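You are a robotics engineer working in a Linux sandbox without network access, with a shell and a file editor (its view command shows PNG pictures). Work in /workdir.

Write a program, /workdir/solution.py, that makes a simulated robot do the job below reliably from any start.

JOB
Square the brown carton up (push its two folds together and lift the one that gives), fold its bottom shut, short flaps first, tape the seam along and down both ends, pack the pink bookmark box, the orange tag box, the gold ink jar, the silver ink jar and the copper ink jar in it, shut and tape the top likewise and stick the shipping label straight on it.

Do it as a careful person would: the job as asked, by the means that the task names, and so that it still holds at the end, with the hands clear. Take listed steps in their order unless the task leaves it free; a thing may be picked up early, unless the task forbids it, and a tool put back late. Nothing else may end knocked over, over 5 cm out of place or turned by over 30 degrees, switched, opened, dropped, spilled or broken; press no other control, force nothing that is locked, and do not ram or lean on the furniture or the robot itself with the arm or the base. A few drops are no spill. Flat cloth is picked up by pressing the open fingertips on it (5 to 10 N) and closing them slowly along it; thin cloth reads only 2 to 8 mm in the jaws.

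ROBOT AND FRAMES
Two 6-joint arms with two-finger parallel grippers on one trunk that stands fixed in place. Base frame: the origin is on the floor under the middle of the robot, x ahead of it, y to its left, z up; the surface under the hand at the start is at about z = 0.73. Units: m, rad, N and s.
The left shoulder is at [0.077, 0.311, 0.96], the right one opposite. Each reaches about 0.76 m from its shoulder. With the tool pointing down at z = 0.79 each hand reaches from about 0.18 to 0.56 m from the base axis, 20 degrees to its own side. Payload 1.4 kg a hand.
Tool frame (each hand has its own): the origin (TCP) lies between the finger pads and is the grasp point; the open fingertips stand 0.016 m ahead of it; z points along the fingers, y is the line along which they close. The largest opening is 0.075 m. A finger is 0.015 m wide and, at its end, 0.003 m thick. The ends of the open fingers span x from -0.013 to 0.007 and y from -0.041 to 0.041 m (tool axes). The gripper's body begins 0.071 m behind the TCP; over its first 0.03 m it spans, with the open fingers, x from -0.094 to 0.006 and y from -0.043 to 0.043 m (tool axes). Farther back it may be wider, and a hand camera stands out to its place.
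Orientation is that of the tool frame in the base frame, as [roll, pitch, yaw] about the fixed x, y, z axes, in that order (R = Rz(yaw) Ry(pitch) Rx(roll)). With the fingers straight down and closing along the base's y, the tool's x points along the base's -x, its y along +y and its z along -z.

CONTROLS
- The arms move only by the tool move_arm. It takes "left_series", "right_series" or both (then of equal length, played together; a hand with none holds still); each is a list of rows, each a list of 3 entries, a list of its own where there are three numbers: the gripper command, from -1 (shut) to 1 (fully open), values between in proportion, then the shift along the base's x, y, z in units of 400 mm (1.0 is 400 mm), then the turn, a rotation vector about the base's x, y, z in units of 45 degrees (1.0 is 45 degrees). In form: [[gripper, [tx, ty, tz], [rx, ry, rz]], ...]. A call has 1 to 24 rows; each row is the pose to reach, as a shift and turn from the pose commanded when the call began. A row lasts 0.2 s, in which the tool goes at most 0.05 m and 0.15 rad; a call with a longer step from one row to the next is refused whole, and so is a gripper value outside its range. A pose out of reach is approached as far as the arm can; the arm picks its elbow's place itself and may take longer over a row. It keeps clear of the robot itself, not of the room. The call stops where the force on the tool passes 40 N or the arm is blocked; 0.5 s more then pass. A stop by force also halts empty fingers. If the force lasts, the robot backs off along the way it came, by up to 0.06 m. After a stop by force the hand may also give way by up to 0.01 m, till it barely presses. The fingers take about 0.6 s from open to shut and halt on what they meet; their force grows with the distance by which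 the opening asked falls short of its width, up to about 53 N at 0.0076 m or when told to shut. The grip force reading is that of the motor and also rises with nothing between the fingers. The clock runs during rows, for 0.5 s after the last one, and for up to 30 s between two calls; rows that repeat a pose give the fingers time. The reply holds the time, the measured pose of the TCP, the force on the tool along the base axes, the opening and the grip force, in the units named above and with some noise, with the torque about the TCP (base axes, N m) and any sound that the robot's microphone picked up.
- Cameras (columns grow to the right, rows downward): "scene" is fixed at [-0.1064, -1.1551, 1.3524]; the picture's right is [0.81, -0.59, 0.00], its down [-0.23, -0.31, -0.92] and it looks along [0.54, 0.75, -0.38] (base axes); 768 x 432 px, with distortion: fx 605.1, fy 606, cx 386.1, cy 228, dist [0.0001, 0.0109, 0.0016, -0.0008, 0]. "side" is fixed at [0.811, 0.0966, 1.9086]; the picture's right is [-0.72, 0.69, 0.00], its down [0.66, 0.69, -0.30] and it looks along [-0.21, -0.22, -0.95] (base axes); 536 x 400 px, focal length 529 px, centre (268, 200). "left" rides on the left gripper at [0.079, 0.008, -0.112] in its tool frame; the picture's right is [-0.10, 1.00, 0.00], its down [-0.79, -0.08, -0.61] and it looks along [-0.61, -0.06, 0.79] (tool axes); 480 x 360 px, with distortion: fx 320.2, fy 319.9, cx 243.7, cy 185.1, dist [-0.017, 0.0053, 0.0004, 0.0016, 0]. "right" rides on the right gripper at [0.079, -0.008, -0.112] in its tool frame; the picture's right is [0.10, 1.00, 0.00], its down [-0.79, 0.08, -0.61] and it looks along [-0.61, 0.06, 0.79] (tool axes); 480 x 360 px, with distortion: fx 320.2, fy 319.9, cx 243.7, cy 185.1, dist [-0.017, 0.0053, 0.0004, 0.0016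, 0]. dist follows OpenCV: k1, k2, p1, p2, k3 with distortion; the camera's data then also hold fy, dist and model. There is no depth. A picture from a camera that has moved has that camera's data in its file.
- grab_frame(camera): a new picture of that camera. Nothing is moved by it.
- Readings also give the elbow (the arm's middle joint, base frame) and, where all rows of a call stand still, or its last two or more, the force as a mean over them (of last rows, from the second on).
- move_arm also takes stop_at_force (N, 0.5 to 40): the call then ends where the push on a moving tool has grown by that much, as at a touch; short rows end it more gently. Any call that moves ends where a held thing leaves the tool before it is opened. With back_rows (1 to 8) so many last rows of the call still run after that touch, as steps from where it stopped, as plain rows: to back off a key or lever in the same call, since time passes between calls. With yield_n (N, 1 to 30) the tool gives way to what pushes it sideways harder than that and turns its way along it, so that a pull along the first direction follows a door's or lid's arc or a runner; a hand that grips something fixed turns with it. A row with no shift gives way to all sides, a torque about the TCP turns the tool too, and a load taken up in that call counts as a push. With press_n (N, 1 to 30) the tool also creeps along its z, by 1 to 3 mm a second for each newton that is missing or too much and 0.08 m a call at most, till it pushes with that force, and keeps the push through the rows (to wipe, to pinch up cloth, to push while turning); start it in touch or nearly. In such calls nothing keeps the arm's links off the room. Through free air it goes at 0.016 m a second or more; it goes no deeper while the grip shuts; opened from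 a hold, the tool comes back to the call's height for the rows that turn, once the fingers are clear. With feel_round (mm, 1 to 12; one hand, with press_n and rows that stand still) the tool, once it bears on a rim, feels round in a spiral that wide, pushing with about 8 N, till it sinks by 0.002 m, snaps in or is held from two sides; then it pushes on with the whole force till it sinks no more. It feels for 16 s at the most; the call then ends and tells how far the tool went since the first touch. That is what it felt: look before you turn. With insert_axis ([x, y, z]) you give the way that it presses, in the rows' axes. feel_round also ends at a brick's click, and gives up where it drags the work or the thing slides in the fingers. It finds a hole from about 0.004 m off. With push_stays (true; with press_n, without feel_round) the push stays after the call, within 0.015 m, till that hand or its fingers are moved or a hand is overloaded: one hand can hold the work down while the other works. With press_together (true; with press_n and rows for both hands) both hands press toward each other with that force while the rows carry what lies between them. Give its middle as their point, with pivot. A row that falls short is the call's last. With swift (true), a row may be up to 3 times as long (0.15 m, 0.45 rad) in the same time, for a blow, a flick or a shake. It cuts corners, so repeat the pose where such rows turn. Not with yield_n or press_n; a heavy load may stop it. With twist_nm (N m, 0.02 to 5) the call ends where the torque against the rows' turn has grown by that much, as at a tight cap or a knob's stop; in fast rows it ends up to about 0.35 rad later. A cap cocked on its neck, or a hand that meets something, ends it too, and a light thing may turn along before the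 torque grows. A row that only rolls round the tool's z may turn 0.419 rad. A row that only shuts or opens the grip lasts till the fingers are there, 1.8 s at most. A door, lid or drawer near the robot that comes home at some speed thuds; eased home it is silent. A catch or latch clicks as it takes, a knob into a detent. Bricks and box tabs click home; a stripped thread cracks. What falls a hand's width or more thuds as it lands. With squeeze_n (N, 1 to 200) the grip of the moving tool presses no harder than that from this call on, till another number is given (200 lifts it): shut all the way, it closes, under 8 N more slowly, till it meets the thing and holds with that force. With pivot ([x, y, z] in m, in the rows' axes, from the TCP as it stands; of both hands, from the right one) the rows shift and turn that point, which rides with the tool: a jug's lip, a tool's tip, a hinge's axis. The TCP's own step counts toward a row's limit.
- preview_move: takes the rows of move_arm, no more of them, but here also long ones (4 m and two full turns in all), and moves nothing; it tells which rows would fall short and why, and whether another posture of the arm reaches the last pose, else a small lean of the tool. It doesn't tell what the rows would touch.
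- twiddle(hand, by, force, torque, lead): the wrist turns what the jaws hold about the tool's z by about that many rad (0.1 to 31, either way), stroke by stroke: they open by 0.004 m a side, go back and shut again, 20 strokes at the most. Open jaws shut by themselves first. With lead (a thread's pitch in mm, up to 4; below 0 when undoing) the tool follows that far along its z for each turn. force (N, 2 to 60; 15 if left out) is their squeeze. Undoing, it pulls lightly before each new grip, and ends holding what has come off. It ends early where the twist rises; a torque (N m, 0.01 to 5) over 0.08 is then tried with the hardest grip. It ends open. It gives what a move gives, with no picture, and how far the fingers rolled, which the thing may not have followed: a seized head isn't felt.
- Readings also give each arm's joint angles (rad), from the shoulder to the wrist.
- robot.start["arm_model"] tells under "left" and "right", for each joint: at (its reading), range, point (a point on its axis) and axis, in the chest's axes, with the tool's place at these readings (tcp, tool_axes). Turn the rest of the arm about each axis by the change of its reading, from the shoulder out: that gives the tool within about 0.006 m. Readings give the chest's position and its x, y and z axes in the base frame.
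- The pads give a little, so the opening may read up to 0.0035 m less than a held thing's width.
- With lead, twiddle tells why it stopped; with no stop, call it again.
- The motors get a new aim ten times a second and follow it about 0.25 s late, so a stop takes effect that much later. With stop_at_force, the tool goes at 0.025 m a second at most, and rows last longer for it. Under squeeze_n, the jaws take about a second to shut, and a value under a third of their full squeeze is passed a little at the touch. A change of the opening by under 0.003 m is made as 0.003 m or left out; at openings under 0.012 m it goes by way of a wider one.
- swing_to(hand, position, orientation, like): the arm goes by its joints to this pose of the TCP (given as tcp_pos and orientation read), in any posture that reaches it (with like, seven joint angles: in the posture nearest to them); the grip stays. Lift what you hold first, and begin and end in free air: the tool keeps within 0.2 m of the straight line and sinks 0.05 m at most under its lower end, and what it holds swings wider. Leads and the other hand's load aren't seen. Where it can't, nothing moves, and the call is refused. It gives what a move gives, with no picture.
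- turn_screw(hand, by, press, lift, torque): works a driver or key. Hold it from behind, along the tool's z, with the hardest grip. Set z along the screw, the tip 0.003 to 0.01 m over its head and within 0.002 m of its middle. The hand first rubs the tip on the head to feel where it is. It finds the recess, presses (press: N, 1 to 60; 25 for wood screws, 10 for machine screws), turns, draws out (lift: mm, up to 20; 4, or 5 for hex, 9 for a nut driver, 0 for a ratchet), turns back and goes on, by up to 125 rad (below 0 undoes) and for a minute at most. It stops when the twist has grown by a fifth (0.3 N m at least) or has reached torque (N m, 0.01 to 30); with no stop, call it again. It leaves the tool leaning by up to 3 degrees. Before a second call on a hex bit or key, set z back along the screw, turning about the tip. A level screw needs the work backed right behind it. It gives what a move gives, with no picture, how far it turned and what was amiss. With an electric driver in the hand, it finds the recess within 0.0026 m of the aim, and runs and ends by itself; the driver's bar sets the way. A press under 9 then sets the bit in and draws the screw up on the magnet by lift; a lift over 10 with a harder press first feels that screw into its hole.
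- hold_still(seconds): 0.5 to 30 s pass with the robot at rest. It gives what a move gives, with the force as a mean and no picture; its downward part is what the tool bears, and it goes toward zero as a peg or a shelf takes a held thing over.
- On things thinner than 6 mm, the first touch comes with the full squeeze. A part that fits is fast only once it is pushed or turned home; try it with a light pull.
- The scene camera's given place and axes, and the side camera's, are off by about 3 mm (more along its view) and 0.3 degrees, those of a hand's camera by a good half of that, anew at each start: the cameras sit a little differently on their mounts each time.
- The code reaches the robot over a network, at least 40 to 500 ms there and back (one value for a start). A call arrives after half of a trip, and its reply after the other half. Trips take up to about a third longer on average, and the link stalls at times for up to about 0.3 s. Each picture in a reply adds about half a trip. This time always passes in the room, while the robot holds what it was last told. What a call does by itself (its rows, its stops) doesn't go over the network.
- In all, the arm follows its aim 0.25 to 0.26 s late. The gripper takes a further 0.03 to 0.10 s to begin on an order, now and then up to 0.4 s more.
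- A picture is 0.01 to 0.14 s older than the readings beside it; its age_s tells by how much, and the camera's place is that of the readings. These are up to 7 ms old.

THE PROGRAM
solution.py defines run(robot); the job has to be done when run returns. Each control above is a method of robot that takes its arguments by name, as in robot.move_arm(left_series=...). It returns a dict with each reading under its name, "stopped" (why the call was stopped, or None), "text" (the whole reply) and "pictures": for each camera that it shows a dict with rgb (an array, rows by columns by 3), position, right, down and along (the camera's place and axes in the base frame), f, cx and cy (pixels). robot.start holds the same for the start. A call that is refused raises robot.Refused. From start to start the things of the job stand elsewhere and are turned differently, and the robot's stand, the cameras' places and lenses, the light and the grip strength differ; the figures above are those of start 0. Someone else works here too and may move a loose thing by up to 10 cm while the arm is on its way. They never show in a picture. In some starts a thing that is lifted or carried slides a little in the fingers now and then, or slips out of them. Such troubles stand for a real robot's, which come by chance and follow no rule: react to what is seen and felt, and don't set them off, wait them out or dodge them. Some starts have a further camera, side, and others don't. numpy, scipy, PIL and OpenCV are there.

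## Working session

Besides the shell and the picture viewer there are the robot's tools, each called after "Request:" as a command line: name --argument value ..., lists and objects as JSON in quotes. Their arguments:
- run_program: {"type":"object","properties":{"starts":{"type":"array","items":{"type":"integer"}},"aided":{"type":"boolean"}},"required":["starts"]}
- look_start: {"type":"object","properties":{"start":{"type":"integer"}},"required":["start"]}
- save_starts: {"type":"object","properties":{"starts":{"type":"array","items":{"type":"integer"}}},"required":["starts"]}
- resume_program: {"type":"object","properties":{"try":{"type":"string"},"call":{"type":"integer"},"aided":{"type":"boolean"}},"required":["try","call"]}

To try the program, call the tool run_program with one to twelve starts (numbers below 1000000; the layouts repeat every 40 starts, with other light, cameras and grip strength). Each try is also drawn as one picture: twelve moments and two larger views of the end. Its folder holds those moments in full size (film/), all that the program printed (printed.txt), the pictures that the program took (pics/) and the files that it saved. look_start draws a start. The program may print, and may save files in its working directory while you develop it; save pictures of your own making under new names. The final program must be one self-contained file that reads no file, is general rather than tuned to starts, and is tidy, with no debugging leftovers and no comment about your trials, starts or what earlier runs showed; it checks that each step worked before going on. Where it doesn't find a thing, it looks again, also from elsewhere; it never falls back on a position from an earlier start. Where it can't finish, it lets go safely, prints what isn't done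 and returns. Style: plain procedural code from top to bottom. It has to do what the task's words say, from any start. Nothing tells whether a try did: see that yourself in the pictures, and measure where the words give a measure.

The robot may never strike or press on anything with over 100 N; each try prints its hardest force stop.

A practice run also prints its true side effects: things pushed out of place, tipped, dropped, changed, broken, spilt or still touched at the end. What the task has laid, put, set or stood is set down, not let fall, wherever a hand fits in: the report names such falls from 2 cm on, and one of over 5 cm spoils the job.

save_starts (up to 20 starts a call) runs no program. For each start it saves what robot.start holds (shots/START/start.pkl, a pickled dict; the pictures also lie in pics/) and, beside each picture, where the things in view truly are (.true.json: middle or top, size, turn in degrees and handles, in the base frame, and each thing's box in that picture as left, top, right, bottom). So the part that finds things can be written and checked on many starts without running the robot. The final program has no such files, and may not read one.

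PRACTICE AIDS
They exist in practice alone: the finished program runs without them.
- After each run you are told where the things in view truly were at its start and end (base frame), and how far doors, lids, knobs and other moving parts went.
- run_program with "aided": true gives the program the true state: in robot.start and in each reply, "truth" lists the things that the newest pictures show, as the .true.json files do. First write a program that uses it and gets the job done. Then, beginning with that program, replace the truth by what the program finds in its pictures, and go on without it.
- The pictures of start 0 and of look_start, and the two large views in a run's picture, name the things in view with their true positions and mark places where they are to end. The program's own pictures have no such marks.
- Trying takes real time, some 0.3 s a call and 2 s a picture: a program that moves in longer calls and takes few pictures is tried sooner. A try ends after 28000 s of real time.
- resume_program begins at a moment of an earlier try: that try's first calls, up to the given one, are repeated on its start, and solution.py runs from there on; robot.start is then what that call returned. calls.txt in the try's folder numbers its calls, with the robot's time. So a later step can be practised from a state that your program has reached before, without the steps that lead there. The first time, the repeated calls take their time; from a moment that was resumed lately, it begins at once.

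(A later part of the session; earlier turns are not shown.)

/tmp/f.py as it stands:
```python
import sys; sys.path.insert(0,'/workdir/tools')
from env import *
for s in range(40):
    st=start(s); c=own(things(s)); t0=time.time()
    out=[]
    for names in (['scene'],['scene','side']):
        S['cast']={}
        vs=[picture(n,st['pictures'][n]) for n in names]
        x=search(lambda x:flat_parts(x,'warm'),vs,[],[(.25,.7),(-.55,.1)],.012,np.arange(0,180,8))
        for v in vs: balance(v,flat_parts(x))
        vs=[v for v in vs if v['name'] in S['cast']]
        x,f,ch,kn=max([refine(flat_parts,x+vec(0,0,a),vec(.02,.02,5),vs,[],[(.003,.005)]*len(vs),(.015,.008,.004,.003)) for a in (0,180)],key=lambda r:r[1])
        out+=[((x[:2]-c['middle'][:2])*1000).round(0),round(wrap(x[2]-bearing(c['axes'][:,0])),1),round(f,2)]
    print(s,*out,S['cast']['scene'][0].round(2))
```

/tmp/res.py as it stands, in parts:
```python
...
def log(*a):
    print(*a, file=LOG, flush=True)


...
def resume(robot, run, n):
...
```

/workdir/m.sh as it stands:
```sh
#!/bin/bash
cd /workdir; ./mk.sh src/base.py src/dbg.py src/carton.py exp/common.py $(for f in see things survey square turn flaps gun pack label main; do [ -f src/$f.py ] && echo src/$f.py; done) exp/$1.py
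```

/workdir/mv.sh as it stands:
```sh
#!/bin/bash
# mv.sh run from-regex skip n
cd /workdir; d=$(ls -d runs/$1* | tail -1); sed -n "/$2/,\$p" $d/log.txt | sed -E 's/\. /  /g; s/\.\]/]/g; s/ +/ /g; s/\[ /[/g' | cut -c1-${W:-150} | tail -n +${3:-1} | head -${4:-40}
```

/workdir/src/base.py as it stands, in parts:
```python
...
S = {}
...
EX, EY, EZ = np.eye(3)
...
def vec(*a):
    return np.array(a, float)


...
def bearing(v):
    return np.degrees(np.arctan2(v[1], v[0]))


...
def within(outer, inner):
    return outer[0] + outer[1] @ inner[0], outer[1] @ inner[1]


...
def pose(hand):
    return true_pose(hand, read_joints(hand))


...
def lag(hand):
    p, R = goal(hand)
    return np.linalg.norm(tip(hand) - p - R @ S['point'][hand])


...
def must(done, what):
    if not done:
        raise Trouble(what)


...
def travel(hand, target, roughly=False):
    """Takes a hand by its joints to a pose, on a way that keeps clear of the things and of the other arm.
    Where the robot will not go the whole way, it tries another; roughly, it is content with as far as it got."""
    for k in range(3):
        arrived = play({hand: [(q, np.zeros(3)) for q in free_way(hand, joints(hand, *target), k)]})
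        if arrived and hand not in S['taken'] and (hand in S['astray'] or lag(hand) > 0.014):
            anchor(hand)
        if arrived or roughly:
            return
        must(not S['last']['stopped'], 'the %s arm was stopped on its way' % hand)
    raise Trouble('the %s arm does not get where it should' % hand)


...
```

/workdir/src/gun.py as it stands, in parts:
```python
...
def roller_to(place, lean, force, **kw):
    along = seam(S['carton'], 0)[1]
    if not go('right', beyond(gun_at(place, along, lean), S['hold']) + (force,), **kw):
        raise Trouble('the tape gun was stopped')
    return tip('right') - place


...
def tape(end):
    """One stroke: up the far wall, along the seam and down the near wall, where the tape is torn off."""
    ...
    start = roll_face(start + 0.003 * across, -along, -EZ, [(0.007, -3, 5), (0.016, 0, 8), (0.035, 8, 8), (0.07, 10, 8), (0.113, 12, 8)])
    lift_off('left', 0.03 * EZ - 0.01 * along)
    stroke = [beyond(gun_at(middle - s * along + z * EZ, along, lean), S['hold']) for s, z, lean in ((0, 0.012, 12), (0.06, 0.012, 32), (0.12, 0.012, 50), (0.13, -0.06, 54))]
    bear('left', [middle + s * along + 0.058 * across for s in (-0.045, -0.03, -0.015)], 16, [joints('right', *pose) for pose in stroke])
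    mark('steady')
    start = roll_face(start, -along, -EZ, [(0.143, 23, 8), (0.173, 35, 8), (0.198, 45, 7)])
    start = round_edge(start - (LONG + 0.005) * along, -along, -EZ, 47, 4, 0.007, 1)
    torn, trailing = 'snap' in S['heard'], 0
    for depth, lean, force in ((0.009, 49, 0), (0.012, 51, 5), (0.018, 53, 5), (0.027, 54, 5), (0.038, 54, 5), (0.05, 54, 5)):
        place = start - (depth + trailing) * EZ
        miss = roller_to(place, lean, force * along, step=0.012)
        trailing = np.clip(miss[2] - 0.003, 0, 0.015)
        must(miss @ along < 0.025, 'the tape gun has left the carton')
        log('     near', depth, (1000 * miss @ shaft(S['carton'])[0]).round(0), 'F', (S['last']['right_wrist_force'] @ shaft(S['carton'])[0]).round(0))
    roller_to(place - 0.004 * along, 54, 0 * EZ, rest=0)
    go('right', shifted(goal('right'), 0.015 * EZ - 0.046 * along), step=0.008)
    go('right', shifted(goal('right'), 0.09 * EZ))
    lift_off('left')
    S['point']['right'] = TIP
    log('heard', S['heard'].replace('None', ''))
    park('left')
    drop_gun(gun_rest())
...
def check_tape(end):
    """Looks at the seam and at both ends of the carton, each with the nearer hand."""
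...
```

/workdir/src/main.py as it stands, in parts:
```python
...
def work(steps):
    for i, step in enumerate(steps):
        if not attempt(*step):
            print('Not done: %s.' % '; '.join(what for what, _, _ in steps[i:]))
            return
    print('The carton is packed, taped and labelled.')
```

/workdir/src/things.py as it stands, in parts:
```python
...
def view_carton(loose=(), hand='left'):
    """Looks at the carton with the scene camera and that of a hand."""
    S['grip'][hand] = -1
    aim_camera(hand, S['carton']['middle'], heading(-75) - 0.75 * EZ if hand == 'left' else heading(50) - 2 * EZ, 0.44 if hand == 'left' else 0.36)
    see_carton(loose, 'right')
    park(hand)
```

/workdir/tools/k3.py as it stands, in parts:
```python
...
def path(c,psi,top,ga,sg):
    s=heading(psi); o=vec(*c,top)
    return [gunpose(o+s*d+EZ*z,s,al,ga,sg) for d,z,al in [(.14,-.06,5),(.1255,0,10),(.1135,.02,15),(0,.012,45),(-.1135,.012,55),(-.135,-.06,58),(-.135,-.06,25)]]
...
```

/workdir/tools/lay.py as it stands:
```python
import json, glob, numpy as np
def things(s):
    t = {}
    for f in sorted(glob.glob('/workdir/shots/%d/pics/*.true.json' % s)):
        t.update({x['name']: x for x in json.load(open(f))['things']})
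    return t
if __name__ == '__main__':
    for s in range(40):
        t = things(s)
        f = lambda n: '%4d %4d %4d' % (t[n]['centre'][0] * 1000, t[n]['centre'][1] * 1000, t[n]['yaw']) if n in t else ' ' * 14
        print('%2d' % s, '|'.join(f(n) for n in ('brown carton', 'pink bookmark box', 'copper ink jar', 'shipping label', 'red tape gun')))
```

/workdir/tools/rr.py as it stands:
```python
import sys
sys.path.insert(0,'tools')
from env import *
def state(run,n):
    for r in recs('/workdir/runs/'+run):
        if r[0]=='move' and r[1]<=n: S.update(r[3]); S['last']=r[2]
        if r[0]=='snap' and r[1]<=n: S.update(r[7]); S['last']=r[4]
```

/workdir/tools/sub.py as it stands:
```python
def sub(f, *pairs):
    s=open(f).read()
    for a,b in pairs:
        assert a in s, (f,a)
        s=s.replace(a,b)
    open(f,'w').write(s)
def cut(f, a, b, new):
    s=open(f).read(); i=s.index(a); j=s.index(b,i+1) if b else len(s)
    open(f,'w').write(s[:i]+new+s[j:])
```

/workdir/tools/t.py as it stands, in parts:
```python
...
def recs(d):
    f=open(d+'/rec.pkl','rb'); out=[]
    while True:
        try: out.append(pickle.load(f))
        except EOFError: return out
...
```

View /workdir/v/a.png

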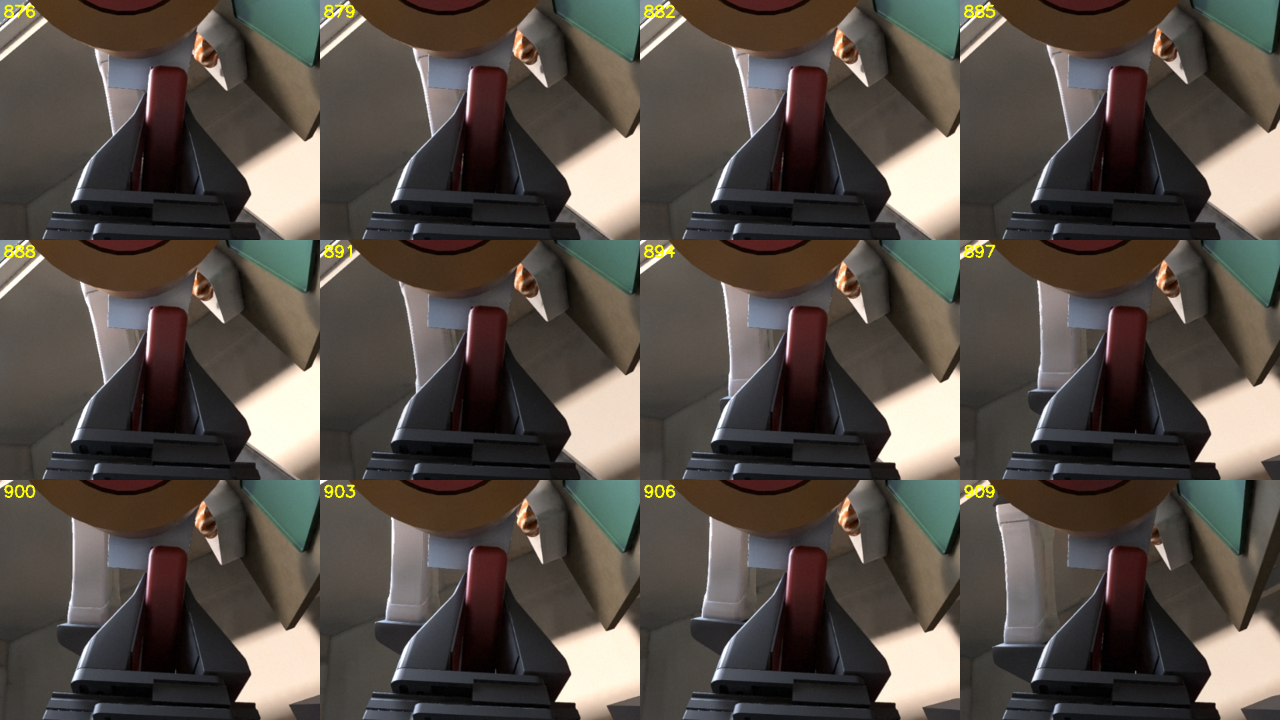

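```bash
cd /workdir && cat > /tmp/q.py <<'E'
import sys; sys.path.insert(0,'tools')
exec(open('tools/rr.py').read())
first=True
for r in recs('/workdir/runs/117_start332'):
    if r[0]=='snap' and r[2] in('right','scene') and 826<r[1]<912:
        S.update(r[7]); S['last']=r[4]
        t=r[5]; t=t['things'] if isinstance(t,dict) else t
        t={x['name']:x for x in t}
        if 'red tape gun' in t and 'right' in S['taken']:
            g=t['red tape gun']
            if first: print(g); first=False
            p,G=within(pose('right'),S['hold'])
            c=p+G@vec(-.039,-.005,0)
            print(r[1],r[2],'true-model in gun axes',((vec(*g['centre'])-c)@G*1000).round(0),'yaw',g.get('yaw'),round(bearing(G[:,0]),1), [ (k,v) for k,v in g.items() if k not in ('name','centre','yaw','box','size','handles')][:3])
E
python3 /tmp/q.py | cut -c1-600 | head -20
```

```text
{'name': 'red tape gun', 'centre': [0.335, -0.08, 0.978], 'size': [0.307, 0.125, 0.058], 'yaw': -45.0, 'tilt': 90, 'foot_top_z': [0.829, 1.126], 'handles': [[0.277, -0.022, 1.026]]}
867 right true-model in gun axes [8. 2. 4.] yaw -45.0 -49.2 [('tilt', 90), ('foot_top_z', [0.829, 1.126])]
868 scene true-model in gun axes [8. 2. 4.] yaw -45.0 -49.2 [('tilt', 91), ('foot_top_z', [0.829, 1.126])]
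870 right true-model in gun axes [8. 1. 4.] yaw -44.0 -48.6 [('tilt', 91), ('foot_top_z', [0.829, 1.121])]
871 scene true-model in gun axes [8. 1. 4.] yaw -44.0 -48.6 [('tilt', 91), ('foot_top_z', [0.829, 1.121])]
873 right true-model in gun axes [7. 2. 4.] yaw -44.0 -48.0 [('tilt', 91), ('foot_top_z', [0.829, 1.124])]
874 scene true-model in gun axes [7. 2. 4.] yaw -44.0 -48.0 [('tilt', 91), ('foot_top_z', [0.829, 1.124])]
876 right true-model in gun axes [8. 1. 4.] yaw -44.0 -48.1 [('tilt', 91), ('foot_top_z', [0.829, 1.123])]
877 scene true-model in gun axes [8. 1. 4.] yaw -44.0 -48.1 [('tilt', 91), ('foot_top_z', [0.829, 1.123])]
879 right true-model in gun axes [8. 2. 4.] yaw -43.0 -47.7 [('tilt', 92), ('foot_top_z', [0.829, 1.125])]
880 scene true-model in gun axes [8. 2. 4.] yaw -43.0 -47.7 [('tilt', 92), ('foot_top_z', [0.829, 1.125])]
882 right true-model in gun axes [8. 2. 3.] yaw -43.0 -47.7 [('tilt', 92), ('foot_top_z', [0.829, 1.125])]
883 scene true-model in gun axes [8. 2. 3.] yaw -43.0 -47.7 [('tilt', 92), ('foot_top_z', [0.829, 1.125])]
885 right true-model in gun axes [8. 0. 4.] yaw -43.0 -47.7 [('tilt', 92), ('foot_top_z', [0.822, 1.122])]
886 scene true-model in gun axes [8. 0. 4.] yaw -43.0 -47.7 [('tilt', 92), ('foot_top_z', [0.822, 1.122])]
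888 right true-model in gun axes [7. 1. 4.] yaw -43.0 -47.7 [('tilt', 92), ('foot_top_z', [0.818, 1.119])]
889 scene true-model in gun axes [7. 1. 4.] yaw -43.0 -47.7 [('tilt', 92), ('foot_top_z', [0.818, 1.119])]
891 right true-model in gun axes [7. 2. 3.] yaw -41.0 -45.7 [('tilt', 94), ('foot_top_z', [0.817, 1.111])]
892 scene true-model in gun axes [7. 3. 3.] yaw -41.0 -45.7 [('tilt', 94), ('foot_top_z', [0.818, 1.112])]
894 right true-model in gun axes [ 5. -1.  2.] yaw -41.0 -45.4 [('tilt', 95), ('foot_top_z', [0.822, 1.105])]
```

```bash
cd /workdir && python3 - <<'E'
exec(open('tools/sub.py').read())
sub('src/gun.py',
("""    for depth, lean, force in ((0.009, 49, 0), (0.012, 51, 5), (0.018, 53, 5), (0.027, 54, 5), (0.038, 54, 5), (0.05, 54, 5)):
        place = start - (depth + trailing) * EZ
        miss = roller_to(place, lean, force * along, step=0.012)
        trailing = np.clip(miss[2] - 0.003, 0, 0.015)
        must(miss @ along < 0.025, 'the tape gun has left the carton')
""","""    for depth, lean in ((0.009, 50), (0.015, 53), (0.025, 54), (0.037, 54), (0.05, 54)):
        place = start - (depth + trailing) * EZ
        miss = roller_to(place, lean, 5 * along, step=0.012)
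        trailing = np.clip(miss[2] - 0.003, 0, 0.015)
        must(max(miss @ along, miss[2]) < 0.025, 'the tape gun did not come round the carton\\'s edge')
"""))
E
cat > /tmp/q.py <<'E'
import re,glob,numpy as np
for d in sorted(glob.glob('/workdir/runs/113_*')):
    L=open(d+'/log.txt').read().split('\n')
    out=[]
    for i,l in enumerate(L):
        if l.startswith('travel'):
            last=None
            for k in L[i+1:i+3]:
                m=re.match(r'\s+#\d+ [lr] \[.*?\] e \[(.*?)\]',k)
                if m and (last is None or np.linalg.norm(last)>20): last=np.array([float(x) for x in m.group(1).split()])
            if last is not None: out.append(np.linalg.norm(last))
    out=np.array(out)
    print(d[-8:],len(out),[(out>t).sum() for t in (6,8,10,14)],'oor',sum('out of reach' in l for l in L))
E
python3 /tmp/q.py
```

```text
start320 169 [np.int64(25), np.int64(14), np.int64(6), np.int64(1)] oor 0
start321 231 [np.int64(81), np.int64(43), np.int64(16), np.int64(4)] oor 0
start322 146 [np.int64(55), np.int64(34), np.int64(31), np.int64(6)] oor 0
start324 231 [np.int64(75), np.int64(55), np.int64(39), np.int64(11)] oor 3
start325 283 [np.int64(50), np.int64(12), np.int64(3), np.int64(0)] oor 0
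start326 91 [np.int64(27), np.int64(10), np.int64(1), np.int64(0)] oor 5
start327 148 [np.int64(22), np.int64(10), np.int64(3), np.int64(0)] oor 0
start329 156 [np.int64(48), np.int64(10), np.int64(3), np.int64(0)] oor 0
start331 169 [np.int64(48), np.int64(19), np.int64(6), np.int64(1)] oor 0
start332 185 [np.int64(33), np.int64(16), np.int64(12), np.int64(4)] oor 1
start333 180 [np.int64(46), np.int64(18), np.int64(4), np.int64(0)] oor 0
start334 165 [np.int64(19), np.int64(9), np.int64(4), np.int64(1)] oor 0
```

```bash
cd /workdir && python3 - <<'E'
exec(open('tools/sub.py').read())
sub('src/base.py',
("""        if arrived and hand not in S['taken'] and (hand in S['astray'] or lag(hand) > 0.014):""","""        if arrived and (hand in S['astray'] or (lag(hand) > 0.008 and hand not in S['taken'])):"""))
E
cat > exp/x1.py <<'E'


TRIES = 1


def rest():
    tape(1)
    view_carton()
    check_tape(1)


def run(robot):
    resume(robot, '115_start332', 826)
    work([('taping', rest, ())])
E
./m.sh x1
```

```text
(no output)
```

Request:
resume_program --try "115_start332" --call 826 --aided true

```text
start 332: the program ran to its end; ended at 1838 s after 79 calls; force stops 0; side effects: none; picture: runs/118_start332/film.png
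truly, at the start (base frame, m): brown carton middle [0.498, -0.062, 0.732], turned -77.0 degrees; pink bookmark box middle [0.433, 0.177, 0.746], turned -86.0 degrees; brown carton inside top [0.454, -0.072, 0.808], turned -77.0 degrees; orange tag box middle [0.518, 0.182, 0.75], turned -86.0 degrees; gold ink jar middle [0.592, 0.251, 0.754], turned -86.0 degrees; silver ink jar middle [0.596, 0.188, 0.754], turned -86.0 degrees; copper ink jar middle [0.6, 0.124, 0.754], turned -86.0 degrees; shipping label middle [0.707, 0.145, 0.805], turned -105.0 degrees; brown carton left bottom flap middle [0.407, -0.047, 0.738], turned to 0.0 degrees (shut 90.0, open 0.0); brown carton front bottom flap middle [0.411, -0.082, 0.732], turned to 0.0 degrees (shut 90.0, open 0.0); brown carton back bottom flap middle [0.445, -0.228, 0.741], turned to 0.0 degrees (shut 90.0, open 0.0); brown carton left wall middle [0.49, -0.028, 0.738], turned to 2.0 degrees (shut 90.0, open 0.0); brown carton right bottom flap middle [0.457, -0.262, 0.734], turned to -0.0 degrees (shut 90.0, open 0.0); brown carton back wall middle [0.532, -0.208, 0.741], turned to 178.0 degrees (shut 90.0, open 0.0); brown carton right wall middle [0.54, -0.243, 0.734], turned to 2.0 degrees (shut 90.0, open 0.0); brown carton left top flap middle [0.573, -0.009, 0.738], turned to 0.0 degrees (shut 90.0, open 0.0)
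truly, at the end (base frame, m): brown carton middle [0.49, -0.138, 0.782], turned -48.0 degrees; shipping label middle [0.707, 0.145, 0.805], turned -105.0 degrees; brown carton back top flap middle [0.406, -0.218, 0.833], turned to 90.1 degrees (shut 90.0, open 0.0); brown carton right top flap middle [0.483, -0.246, 0.829], turned to 89.9 degrees (shut 90.0, open 0.0); brown carton back wall middle [0.378, -0.244, 0.782], turned to 91.2 degrees (shut 90.0, open 0.0); red tape gun middle [0.434, -0.601, 0.759], turned 45.0 degrees; brown carton right wall middle [0.509, -0.274, 0.782], turned to 88.8 degrees (shut 90.0, open 0.0); brown carton front top flap middle [0.461, -0.164, 0.833], turned to 90.2 degrees (shut 90.0, open 0.0); order tray middle [0.513, 0.182, 0.735], turned -86.0 degrees; brown carton left top flap middle [0.385, -0.136, 0.828], turned to 92.1 degrees (shut 90.0, open 0.0); brown carton back bottom flap middle [0.406, -0.218, 0.732], turned to 90.0 degrees (shut 90.0, open 0.0); brown carton left wall middle [0.359, -0.108, 0.782], turned to 88.8 degrees (shut 90.0, open 0.0)
truly, parts that move: brown carton left bottom flap turns from 90 (shut) to 0 (open) degrees: 0 at the start, 0 to 0 on the way, 0 at the end; brown carton front bottom flap turns from 90 (shut) to 0 (open) degrees: 0 at the start, 0 to 0 on the way, 0 at the end; brown carton back bottom flap turns from 90 (shut) to 0 (open) degrees: 0 at the start, 0 to 90 on the way, 90 at the end; brown carton left wall turns from 90 (shut) to 0 (open) degrees: 2 at the start, 2 to 88.8 on the way, 88.8 at the end; brown carton right bottom flap turns from 90 (shut) to 0 (open) degrees: -0 at the start, -0 to 89.7 on the way, 89.7 at the end; brown carton back wall turns from 90 (shut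) to 0 (open) degrees: 178 at the start, 91.2 to 178 on the way, 91.2 at the end; brown carton right wall turns from 90 (shut) to 0 (open) degrees: 2 at the start, 2 to 88.8 on the way, 88.8 at the end; brown carton left top flap turns from 90 (shut) to 0 (open) degrees: 0 at the start, 0 to 92.2 on the way, 92.1 at the end
The carton is packed, taped and labelled.
```

```bash
cd /workdir && grep -E "anchor|near |heard r|tape wall|TROUBLE" runs/118_start332/log.txt | grep -v '!' | cut -c1-100; W=100 ./mv.sh 118 'STEP taping' 1 8
```

```text
anchor right
     near 0.009 [ 5. -5. -3.] F [-4. -1. -3.]
     near 0.015 [ 5. -3. -0.] F [-4. -1. -2.]
     near 0.025 [ 4. -3. -1.] F [-4. -0. -2.]
     near 0.037 [ 5. -4.  2.] F [-5. -0. -2.]
     near 0.05 [ 5. -4.  2.] F [-5. -0. -1.]
heard ripripripripripripripripripripripripsnap, ripsnap
anchor right
  tape wall right [True, True]
  tape wall left [True, True]
STEP taping 826 1680.6
travel right 0.0 [0.023 0.016]
 #827 r [481 -527 881] e [70 107 83] F [-4 4 -1] w49.9/0 
 #828 r [410 -636 810] e [-1 -1 12] F [-4 6 -0] w49.9/0 
anchor right
 #829 r [409 -630 798] e [-3 4 -0] F [1 -1 -0] w49.9/0 
 #830 r [412 -635 790] e [1 -0 -8] F [3 -5 -1] w49.9/0 
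 fit gun [0.4488 -0.5711 43.4252] found 0.82 doubt 1.7 [('right', 1224)] ERR 1 1 -1
```

```bash
cd /workdir && ./m.sh full && (OMP_NUM_THREADS=1 LIM=12 python3 tools/dry.py $(seq 0 19) > v/dry_a.txt 2>&1 & OMP_NUM_THREADS=1 LIM=12 python3 tools/dry.py $(seq 20 39) > v/dry_b.txt 2>&1; wait); cat v/dry_a.txt v/dry_b.txt | cut -c1-220 | head -90
```

```text
Still running in the background as job /tmp/bash_jobs.1000/10b944a2014c (pid 26119).
```

```bash
cd /workdir && cat src/turn.py src/flaps.py
```

```text
# ---------------------------------------------------------------- turning the carton over

def lay_down():
    """Clasps the standing carton between the two hands' fingertips and lifts it, so that it swings onto its far wall."""
    c, (place, yaw) = S['carton'], bench()
    place, yaw, along = place - 0.03 * EY, yaw - 6, seam(c, 0)[1]
    spot = c['axes'].T @ (0.042 * cross(along, EZ) - 0.022 * EZ)
    turn = wrap(yaw - bearing(along), 180)
    start, end = c['middle'] + c['axes'] @ spot, place + rot(EZ, turn) @ rot(along, -90) @ c['axes'] @ spot
    states = []
    for tipped, share, lift in ((0, 0, 0), (25, 0, 0), (50, 0, 0.006), (105, 0.5, 0.03), (105, 1, 0.03), (90, 1, 0)):
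        s = on_table(moved(c, rot(EZ, turn * share) @ rot(along, -tipped)))
        states.append((moved(s, by=(start + (end - start) * share - s['middle'] - s['axes'] @ spot) * vec(1, 1, 0) + lift * EZ), rot(EZ, turn * share) @ along))
    ways, sides = {}, {'left': 1, 'right': -1}
    for hand, side in sides.items():
        S['grip'][hand] = -1
        stages = [touches(s['middle'] + s['axes'] @ spot - side * (LONG / 2 + CARD) * line, side * line, boxes=obstacles('carton'), soft=plates(s), force=6 * line)
                  for s, line in states]
        for i in (0, -1):
            stages[i]['off'] = -0.03 * side * states[i][1]
        ways[hand], cost = plan(hand, stages)
        log('clasp', hand, 'cost %.1f' % cost)
        must(ways[hand], 'the %s hand cannot clasp the carton' % hand)

    def at(i, gap=0.0, force=0):
        return {h: [shifted(ways[h][i], -gap * side * states[i][1]) + (force * side * states[i][1],)] for h, side in sides.items()}

    for hand, way in at(0, 0.025).items():
        travel(hand, way[0][:2])
    settle(*HANDS, tries=1)
    must(see_carton() < 0.012, 'the carton was moved')
    S['maybe'] = [states[i][0] for i in (0, 3, 5)]
    move(**at(0, 0.002), step=0.01, rest=0)
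    for i in range(len(states)):
        move(**at(i, 0, 9), step=0.01, turn=0.08, rest=8 if i == 2 else 1)
    move(**at(-1))
    move(**at(-1, 0.03), step=0.015)
    note_carton(states[-1][0])
    must(max(map(lag, HANDS)) < 0.025, 'a hand is caught on the carton')


def swinging(c, axis, angle, place, yaw):
    """States of a carton that is lifted, tipped about a level axis, turned by yaw and set down at a place."""
    def state(share, lift):
        s = on_table(moved(c, rot(EZ, yaw * share ** 1.5) @ rot(axis, angle * min(1, 1.15 * share))))
        return moved(s, by=(place - c['middle']) * vec(1, 1, 0) * share + lift * EZ)

    count = int(max(abs(angle), abs(yaw)) / 20) + 2
    return [c] + [state(i / count, 0 if S['packed'] else 0.018) for i in range(count + 1)] + [state(1, 0)]


def flap_holds(hand, states, flaps):
    """The easiest way to take the carton through its states by one of these flaps: cost and tool poses, the first and last off the flap.
    The flap's hinge gives enough for the hand to lean a little as the carton comes upright."""
    best, c, boxes = (np.inf, None), states[0], obstacles('carton')
    for k in flaps:
        at, reach, normal = flap_frame(c, k)
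        spots = [at + reach * (FLAP - 0.018) + hinge(c, k)[1] * side for side in (-0.025, 0, 0.025)]
        p, R = [np.concatenate(part) for part in zip(*[pinches(spot, normal, 0)['poses'] for spot in spots])]
        off = p + 0.05 * reach - 0.02 * R[..., 2]
        cost = sum(pose_costs(hand, at, R, boxes + plates(c), None, 0.035) for at in (p, off)) + 100 * (R[..., 2] @ reach > -0.3)
        p, off, R, cost = p[cost < 20], off[cost < 20], R[cost < 20], cost[cost < 20]
        for lean in (0, 6, 12) if len(cost) else ():
            way = [(s['middle'] + (at - c['middle']) @ c['axes'] @ s['axes'].T,
                    rot(cross(s['middle'] - shoulder(hand), EZ), lean * (abs(s['axes'][2, 2]) - abs(c['axes'][2, 2]))) @ s['axes'] @ c['axes'].T @ R)
                   for s, at in [(c, off)] + [(s, p) for s in states] + [(states[-1], off)]]
            total = cost + (lean / 4) ** 2 + np.max([pose_costs(hand, p, R, boxes) for p, R in way], 0)
            i = total.argmin()
            best = min(best, (total[i], [(p[i], R[i]) for p, R in way]), key=lambda b: b[0])
    return best


def take_round(choices, flaps):
    """Takes the carton by a flap through the easiest of several (extra cost, list of states). Tells whether any was within reach."""
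    (cost, way), extra, states = min(((flap_holds('right', states, flaps), extra, states) for extra, states in choices), key=lambda b: b[0][0] + b[1])
    log('round', 'cost %.1f' % cost, [i for i, s in enumerate(choices) if s[1] is states])
    if cost > 60:
        return False
    open_to('right', 0.035)
    travel('right', way[0])
    settle('right', tries=1)
    go('right', way[1], step=0.008)
    must(grip('right', 0, rows=4, squeeze_n=50 if S['packed'] else 15) > 0.001, 'the fingers missed the flap')
    S['maybe'] = states[::3]
    must(go('right', *way[2:-2], step=0.02, turn=0.1) and width('right') > 0.001, 'the carton slipped from the fingers')
    go('right', shifted(way[-2], -0.003 * EZ), step=0.006)
    grip('right', 0.035, squeeze_n=200)
    go('right', way[-1], step=0.02)
    note_carton(states[-1])
    return True


def stand(end, leeway=1.0):
    """Brings the carton to stand at its working place with this end up."""
    (place, yaw), flaps, shifts = bench(), range(4 * end, 4 * end + 4), 0
    for k in range(7):
        view_carton()
        c = S['carton']
        out, turn = hinge(c, 4 * end)[3], wrap(yaw - bearing(c['axes'][:, 0]), 180)
        if out[2] < -0.5:
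            lay_down()
        elif out[2] < 0.5 and c['opened'] < 76:
            square_up()
        elif out[2] < 0.5:
            choices = [(0, swinging(c, cross(out, EZ), 90, place, spin)) for spin in range(-153, -80, 10)]
            choices.append((12 + 8 * k, swinging(c, EX, 0, place - 0.03 * EY, wrap(yaw - 97 - bearing(out)))))
            must(take_round(choices, flaps), 'no flap of the carton is within reach')
        elif max(abs(turn) / 5, np.linalg.norm((c['middle'] - place)[:2]) / 0.015) < leeway + 0.15 * max(k - 2, 0):
            return
        else:
            shifts += 1
            if shifts % 3 == 0 or not take_round([(0, swinging(c, EX, 0, place, turn))], [j for j in flaps if c['flaps'][j] < 25]):
                slide(vec(*place[:2], bearing(c['axes'][:, 0]) + turn), [(0, (LONG / 2 + CARD) * EX, 0), (3, (WIDE / 2 + CARD) * EY, 0)], c['middle'][2] + 0.015, 6.5)
    raise Trouble('the carton does not come to stand where it should')


# ---------------------------------------------------------------- folding the flaps

def bent(c, flaps, angle):
    angles = c['flaps'].copy()
    angles[list(flaps)] = angle
    return dict(c, flaps=angles)


def squared(c, k):
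    """The carton once it is square, the wall of flap k having kept its middle."""
    s = dict(c, opened=90.0)
    return moved(s, by=hinge(c, k)[0] - hinge(s, k)[0])


def tuck_way(hand, c, k, steps, sweep):
    """The easiest way to take flap k between the fingers and fold it through steps of flap angle, hand angle and opening.
    Gives the poses, the first two of which lead to the flap, and the point of the outer finger that bears on it."""
    s, other = squared(c, k), S['want'][OTHER[hand]]
    at, reach, normal = flap_frame(s, k, 0)
    axis, along = cross(normal, reach), hinge(s, k)[1]
    spots = [0.054 * reach + along * side for side in np.linspace(-1, 1, 9) * (0.052 if k % 2 else 0.08)]
    p0, R0 = [np.concatenate(part) for part in zip(*[pinches(spot, normal, 0)['poses'] for spot in spots])]
    keep = R0[..., 2] @ reach < -0.3
    p0, R0 = p0[keep], R0[keep]
    corner = np.where(R0[..., 0] @ reach < 0, 0.007, -0.004)[:, None] * EX + 0.016 * EZ
    ahead = (R0 @ corner[..., None])[..., 0]
    now = rot(EZ, bearing(hinge(c, k)[1]) - bearing(along)) @ rot(axis, c['flaps'][k])
    way = [(at + (p0 - ahead + back * (0.04 * reach - 0.015 * R0[..., 2])) @ now.T, now @ R0) for back in (1, 0)]
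    costs = [pose_costs(hand, p, R, obstacles('carton') + plates(c), other, 0.04) for p, R in way]
    for flap, angle, opening in steps:
        p = at + (p0 + CARD / 2 * normal) @ rot(axis, flap).T - (ahead + opening / 2 * normal) @ rot(axis, angle).T
        way.append((p, rot(axis, angle) @ R0))
        rest = [b for i, b in enumerate(plates(s)) if i != 4 + k]
        costs.append(pose_costs(hand, *way[-1], obstacles('carton'), other, opening, soft=rest))
    costs.append(pose_costs(hand, *way[-1], obstacles('carton') + sweep, None, opening))
    i = (np.max(costs, 0) + 0.1 * np.sum(costs, 0)).argmin()
    log('tuck', k, 'cost %.1f' % np.array(costs)[:, i].max(), np.array(costs)[:, i].round(0))
    return [(p[i], R[i]) for p, R in way], corner[i], np.sign(R0[i][:, 1] @ normal) * EY


def take_flap(hand, near, start):
    open_to(hand, 0.04)
    travel(hand, near)
    settle(hand, tries=1)
    go(hand, start, step=0.01)
    must(grip(hand, 0, rows=4, squeeze_n=40) > 0.001, 'the fingers missed the flap')


def splay(k):
    """Bends a long flap that leans inward out again, as it is in the way of the short ones."""
    c = S['carton']
    near, start, *way = tuck_way('left', c, k, [(a, a, CARD) for a in np.r_[np.linspace(c['flaps'][k], -22, 4), -3]], [])[0]
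    take_flap('left', near, start)
    go('left', *way[:-1], turn=0.08, rest=4)
    go('left', way[-1], turn=0.08)
    grip('left', 0.04)
    withdraw('left', 0.05 * EZ)
    note_carton(bent(c, [k], 0))
    view_carton([k])


def tuck(hand, k, last, sweep=()):
    """Bends a flap in between the fingers, then opens them and pushes it on to its last angle with the outer one."""
    c, most = S['carton'], 68 if k in (0, 2) else 57
    held = [(a, a, CARD) for a in np.linspace(c['flaps'][k], most, 5)]
    pushed = [(a, a - back, opening) for a, back, opening in zip(np.linspace(most, 84 if k % 2 else 77, 5)[1:], (8, 22, 38, 55), (0.012, 0.019, 0.027, 0.035))]
    pushed += [((85 + last) / 2, 20, 0.035), (last, 15, 0.035)] if k % 2 else [(last, 12, 0.035)]
    (near, start, *way), corner, outer = tuck_way(hand, c, k, held + pushed, list(sweep))
    take_flap(hand, near, start)
    must(go(hand, way[0] + (-(3 if k % 2 else 5.5) * EZ,), *way[1:5], turn=0.08), 'the flap does not fold')
    note_carton(bent(c, [k], max(c['flaps'][k], 30)))
    for (angle, _, opening), pose in zip(pushed, way[5:]):
        open_to(hand, opening)
        S['point'][hand] = corner + opening / 2 * outer
        # A short flap that is still steep is only pressed down, as the empty carton would slide away from a push.
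        steep = k % 2 and angle < 85
        go(hand, shifted(pose, -0.004 * steep * EZ) + (-(4 if k % 2 else 6) / np.sin(np.radians(angle)) * EZ,), step=0.01, turn=0.08, rest=0)
        settle(hand, tol=0.004, tries=0 if steep else 2)
    must(np.linalg.norm(tip(hand) - pose[0] - pose[1] @ S['point'][hand]) < 0.018, 'the flap does not fold')
    note_carton(bent(squared(c, k), [k], last))
    return way[-2]


def leave_flap(hand, k, above):
    S['trim'][hand] *= 0
    out = hinge(S['carton'], k)[2]
    go(hand, shifted(above, 0.004 * EZ) + (0 * EZ,), shifted(above, 0.03 * EZ + 0.005 * out), step=0.008)
    S['point'][hand] = TIP
    withdraw(hand, (hinge(S['carton'], k)[0][2] + 0.1 - tip(hand)[2]) * EZ + 0.01 * out)
    note_carton(bent(S['carton'], [k], 0.55 * S['carton']['flaps'][k] - 5))


def crease(k):
    """Pushes a short flap into the carton and pinches it against its wall, so that it stays down."""
    c = S['carton']
    at, along, out, end = hinge(c, k)
    p, R = [np.concatenate(part) for part in zip(*[pinches(at + along * side, out, 0)['poses'] for side in np.arange(-0.045, 0.046, 0.015)])]
    p, R = p[R[..., 2] @ end < -0.7] - 0.016 * R[R[..., 2] @ end < -0.7][..., 2], R[R[..., 2] @ end < -0.7]
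    steps = [(0.07, 0.008, 0.075), (0.025, 0.008, 0.075), (0, 0.016, 0.075), (-0.032, 0.02, 0.075), (-0.032, 0.012, 0.045), (-0.032, 0.004, 0.02), (-0.032, 0.003, 0.006)]
    boxes = obstacles('carton') + [b for i, b in enumerate(plates(c)) if i not in (4 + k, k % 4)]
    costs = [pose_costs('right', p + height * end - inward * out, R, boxes, None, opening) for height, inward, opening in steps]
    i = (np.max(costs, 0) + 0.1 * np.sum(costs, 0)).argmin()
    log('crease', k, 'cost %.1f' % np.array(costs)[:, i].max(), np.array(costs)[:, i].round(0))
    way = [(p[i] + height * end - inward * out, R[i]) for height, inward, _ in steps]
    open_to('right', 0.075)
    travel('right', way[0])
    settle('right', tries=1)
    S['point']['right'] = vec(0.001, -0.038 * np.sign(R[i][:, 1] @ out), 0.016)
    go('right', way[1], way[2] + (-3 * EZ,), way[3] + (-4 * EZ,), step=0.01)
    for j in (4, 5, 6):
        open_to('right', steps[j][2])
        go('right', way[j] + (-2 * EZ,), step=0.005, rest=2)
    for j in (5, 4, 3):
        open_to('right', steps[j][2])
        go('right', way[j], step=0.005)
    go('right', way[2] + (0 * EZ,), way[1], step=0.006)
    go('right', way[0])
    S['point']['right'] = TIP
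    note_carton(bent(c, [k], 88))


def seam(c, end):
    """The middle of the shut end's outer face and the direction along it, away from the left arm."""
    u = c['axes'][:, 0]
    return (hinge(c, 4 * end)[0] + hinge(c, 4 * end + 2)[0]) / 2 + CARD / 2 * EZ, u * np.sign(u @ (c['middle'] - shoulder('left')))


def press_pose(end, height, back=0.075):
    """The left hand over the near end of the seam, a finger on either side of it."""
    middle, along = seam(S['carton'], end)
    return tip_at(middle - back * along + height * EZ, frame(along - EZ, -EZ), FACE)


def press_flaps(end):
    """The left hand's open fingers, one on each long flap, press both shut and stay there."""
    across, bias = cross(EZ, seam(S['carton'], end)[1]), np.zeros(3)
    open_to('left', 0.075)
    travel('left', shifted(press_pose(end, 0.075), -0.006 * across))
    settle('left', tries=2)
    S['point']['left'] = FACE
    for height, aside, opening, force in ((0.048, -0.006, 0.075, 0), (0.03, 0.005, 0.075, 1.5), (0.018, 0.01, 0.068, 3.5), (0.008, 0.008, 0.058, 5.5),
                                          (0, 0.004, 0.05, 8), (0, 0.004, 0.05, 13)):
        open_to('left', opening)
        p, R = shifted(press_pose(end, height), aside * across)
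        press('left', (p + bias, R), force)
        miss = p + R @ FACE - tip('left')
        bias = np.clip(bias + 0.6 * miss, -0.015, 0.015) * vec(1, 1, 0)
        log('   press', height, (-1000 * miss @ shaft(S['carton'])[0]).round(0))
    must(np.linalg.norm(miss) < 0.028 and miss[2] > -0.008, 'the long flaps do not go down')
    note_carton(bent(S['carton'], range(4 * end, 4 * end + 4), 90))


def bear(hand, spots, force, others, sweep=()):
    """Presses down on the easiest of some spots of the carton, clear of the other arm at these joint angles."""
    p, R = [np.concatenate(part) for part in zip(*[touching(spot, tool_axes(), -EZ) for spot in spots])]
    boxes = obstacles('carton') + list(sweep)
    cost = np.max([pose_costs(hand, p, R, boxes, q, 0, plates(S['carton'])) for q in others], 0) + 3 * (1 + R[:, 2, 2]) ** 2
    cost += pose_costs(hand, p + 0.04 * EZ, R, boxes) + (give(hand, p, R, force * EZ) / 0.05) ** 2
    hold = p[cost.argmin()], R[cost.argmin()]
    log('bear', hand, 'cost %.1f' % cost.min())
    S['point'][hand], S['grip'][hand] = TIP, -1
    travel(hand, shifted(hold, 0.035 * EZ))
    settle(hand, tries=1)
    go(hand, shifted(hold, 0.004 * EZ), step=0.01, rest=0)
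    press(hand, hold, force)
    return hold


def lift_off(hand, by=0.03 * EZ):
    go(hand, shifted(goal(hand), by) + (0 * EZ,), step=0.01)
    S['point'][hand] = TIP


def sweep_of(k):
    return [plates(bent(S['carton'], [k], a))[4 + k] for a in (0, 20, 35, 50, 65, 80)]


def hold_short_flap(k, sweep):
    """The right hand folds a short flap and keeps it down, clear of a long flap's sweep. Gives the pose by which it can leave."""
    c = S['carton']
    if c['flaps'][k] > 58:
        at, reach, _ = flap_frame(c, k, 92)
        return bear('right', [at + 0.05 * reach + side * hinge(c, k)[1] for side in (-0.045, -0.03, 0.03, 0.045)], 3, [S['want']['left']], sweep)
    above = tuck('right', k, 98, sweep)
    S['trim']['right'] *= 0
    stay('right')
    return above


def clear_way(*long_flaps):
    for k in long_flaps[::-1]:
        if S['carton']['flaps'][k] > 4.5:
            splay(k)


def fold_flaps(end):
    """The near short flap is creased so that it stays down; the right hand holds the far one, then the first long one, while the left folds on."""
    c = S['carton']
    along = seam(c, end)[1]
    across = cross(EZ, along)
    near, far = sorted((4 * end + 1, 4 * end + 3), key=lambda k: hinge(c, k)[0] @ along)
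    second, first = sorted((4 * end, 4 * end + 2), key=lambda k: hinge(c, k)[0] @ across)
    if c['flaps'][[first, second]].max() < 25 or c['flaps'][[near, far]].min() < 25:
        clear_way(first, second)
        if c['flaps'][near] < 45:
            leave_flap('right', near, tuck('right', near, 120))
            see_carton()
        if S['carton']['flaps'][near] < 84:
            crease(near)
            stand(end, 1.4)
            clear_way(first, second)
        mark('creased')
        above = hold_short_flap(far, sweep_of(first))
        must(see_carton() < 0.035, 'the carton was dragged along')
    if S['carton']['flaps'][first] < 38:
        above_first = tuck('left', first, 86)
        if S['push']['right'].any():
            leave_flap('right', far, above)
        note_carton(bent(S['carton'], [near, far], 90))
        see_carton()
        middle, along = seam(S['carton'], end)
        bear('right', [middle + s * along + (0.031 if end else 0.036) * cross(EZ, along) for s in (0.03, 0.055, 0.08)], 10,
             [S['want']['left'], joints('left', *press_pose(end, 0.075))], sweep_of(second))
        leave_flap('left', first, above_first)
        note_carton(bent(S['carton'], [first], 90))
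        see_carton()
        mark('first')
    if S['carton']['flaps'][second] < 38:
        leave_flap('left', second, tuck('left', second, 86))
        see_carton()
    press_flaps(end)
    if S['push']['right'].any():
        lift_off('right')
    see_carton([first, second, far])
    must(S['carton']['flaps'][[first, second, far]].min() > 45, 'a flap is still up')
    note_carton(bent(S['carton'], [first, second, far], 90))
```

```bash
cd /workdir && cat v/dry_a.txt v/dry_b.txt | cut -c1-200 | head -70; cat tools/dry.py | head -50
```

```text
 0 582c 1218s 28s relp:19 paor:18 |   
 1 590c 1205s 30s  |   
 2 602c 1265s 32s paor:14 |   
 3 576c 1193s 31s paor:17 |   
 4 590c 1215s 31s paor:16 |   
 5 589c 1219s 29s paor:17 |   
 6 565c 1173s 28s paor:13 |   
 7 587c 1217s 31s paor:15 |   
 8 588c 1215s 30s  |   
 9 598c 1246s 31s  |   
10 587c 1215s 30s paor:17 |   
11 553c 1162s 28s paor:17 |   
12 600c 1255s 31s paor:14 |   
13 553c 1139s 29s tu1:36 paor:18 |   
14 598c 1232s 34s tu1:36 paor:17 |   
15 554c 1145s 29s  |   
16 605c 1256s 31s  |   
17 530c 1055s 24s paor:14 |   
18 549c 1134s 26s paor:14 |   
19 599c 1255s 31s paor:15 |   
20 571c 1187s 31s paor:16 |   
21 588c 1213s 28s  |   
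22 589c 1228s 32s paor:16 |   
23 552c 1149s 29s sl:20 paor:14 la:26 |   
24 600c 1239s 29s paor:18 |   
25 573c 1204s 29s paor:17 |   
26 606c 1265s 34s  |   
27 591c 1222s 31s  |   
28 542c 1105s 26s  |   
29 549c 1094s 25s paor:13 |   
30 589c 1220s 28s  |   
31 602c 1240s 29s paor:21 rels:13 pasi:13 |   
32 543c 1141s 25s tu1:35 paor:18 |   
33 589c 1238s 33s  |   
34 541c 1094s 26s paor:17 |   
35 578c 1193s 29s rerp:35 paor:17 |   
36 597c 1243s 30s rerp:16 papi:16 paor:18 |   
37 593c 1231s 32s paor:13 |   
38 600c 1250s 31s paor:18 |   
39 594c 1225s 31s  |   
"""dry.py layouts...: plays solution.py with an ideal arm and ideal eyes to find errors and reach problems"""
import sys, os, pickle, copy, io, re, time, numpy as np, contextlib
from scipy.spatial.transform import Rotation as Ro
sys.path.insert(0, '/workdir/tools')
os.makedirs('/tmp/dry%d'%os.getpid(), exist_ok=True); os.chdir('/tmp/dry%d'%os.getpid())
from lay import things
LAY=pickle.load(open('/workdir/v/layouts.pkl','rb')); FA=pickle.load(open('/workdir/v/faults.pkl','rb'))
class Robot:
    class Refused(Exception): pass
    def __init__(s, n):
        s.start = pickle.load(open('/workdir/shots/%d/start.pkl' % n, 'rb')); s.n = 0
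        s.now = copy.deepcopy({k: v for k, v in s.start.items() if k != 'pictures'})
    def reply(s):
        s.n += 1
        return dict(s.now, stopped=None, text='', pictures={})
    def move_arm(s, **k):
        s.now=dict(s.now)
        for h in ('left', 'right'):
            rows = k.get(h + '_series')
            if not rows: continue
            assert 1 <= len(rows) <= 24
            p,R=G['forward'](h,G['S']['want'][h]); s.now[h+'_tcp_pos']=list(p); s.now[h+'_orientation']=list(Ro.from_matrix(R).as_euler('xyz'))
            s.now[h + '_gripper_width'] = max(s.w, (rows[-1][0] + 1) * .0375); n = len(rows)
        s.now['t'] += .2 * n + .5
        return s.reply()
    def swing_to(s, **k): return s.reply()
    def hold_still(s, seconds): return s.reply()
    def grab_frame(s, camera): return dict(s.reply(), pictures={camera: s.start['pictures']['scene']})
def one(n, show):
    global G
    G={}; exec(compile(open(os.environ.get('SOL','/workdir/solution.py')).read(),'solution.py','exec'),G); S=G['S']; r=Robot(n); r.w=.003; L=LAY[n]; lines=[]
    G['log']=lambda *a: lines.append(' '.join(map(str,a))); G['trace']=G['mark']=G['dump']=lambda *a: None
    def survey():
        S['fault']=FA[n]
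        for h in G['HANDS']: G['park'](h)
        G['note_carton'](G['flat_carton'](L['flat']))
        for k in ('tray','gun','label','pink','orange','gold','silver','copper'): G['note'](k,L[k])
        S['edge'],S['home']=L['edge'],L['gun']; S['own']=S['carton']
        G['fence']()
    G['STEPS'][0]=('survey',survey,())
    G['picture']=lambda name: None
    G['fit_flat']=lambda views: (S['carton'], 0.9)
    def see(loose=(),free=None):
        if not S['taken']: r.w=.003
        G['note_carton'](G['level'](S['carton'])); return 0
    G['flap_angle']=lambda c,k,v: c['flaps'][k]
    G['see_carton']=see; G['tape_shows']=lambda *a: True; G['label_in']=lambda v,p,a:(1,(p,a))
    def recheck(name,hand): r.w=.0218 if name=='gun' else G['SIZES'][name][1]-.001; return np.zeros(3),np.eye(3)
    G['recheck']=recheck; G['seek']=lambda name,views: G['note'](name,S['at'][name]); G['fit_thing']=lambda name,x,views,rise=0:(x,2)
    lo=G['let_off']
```

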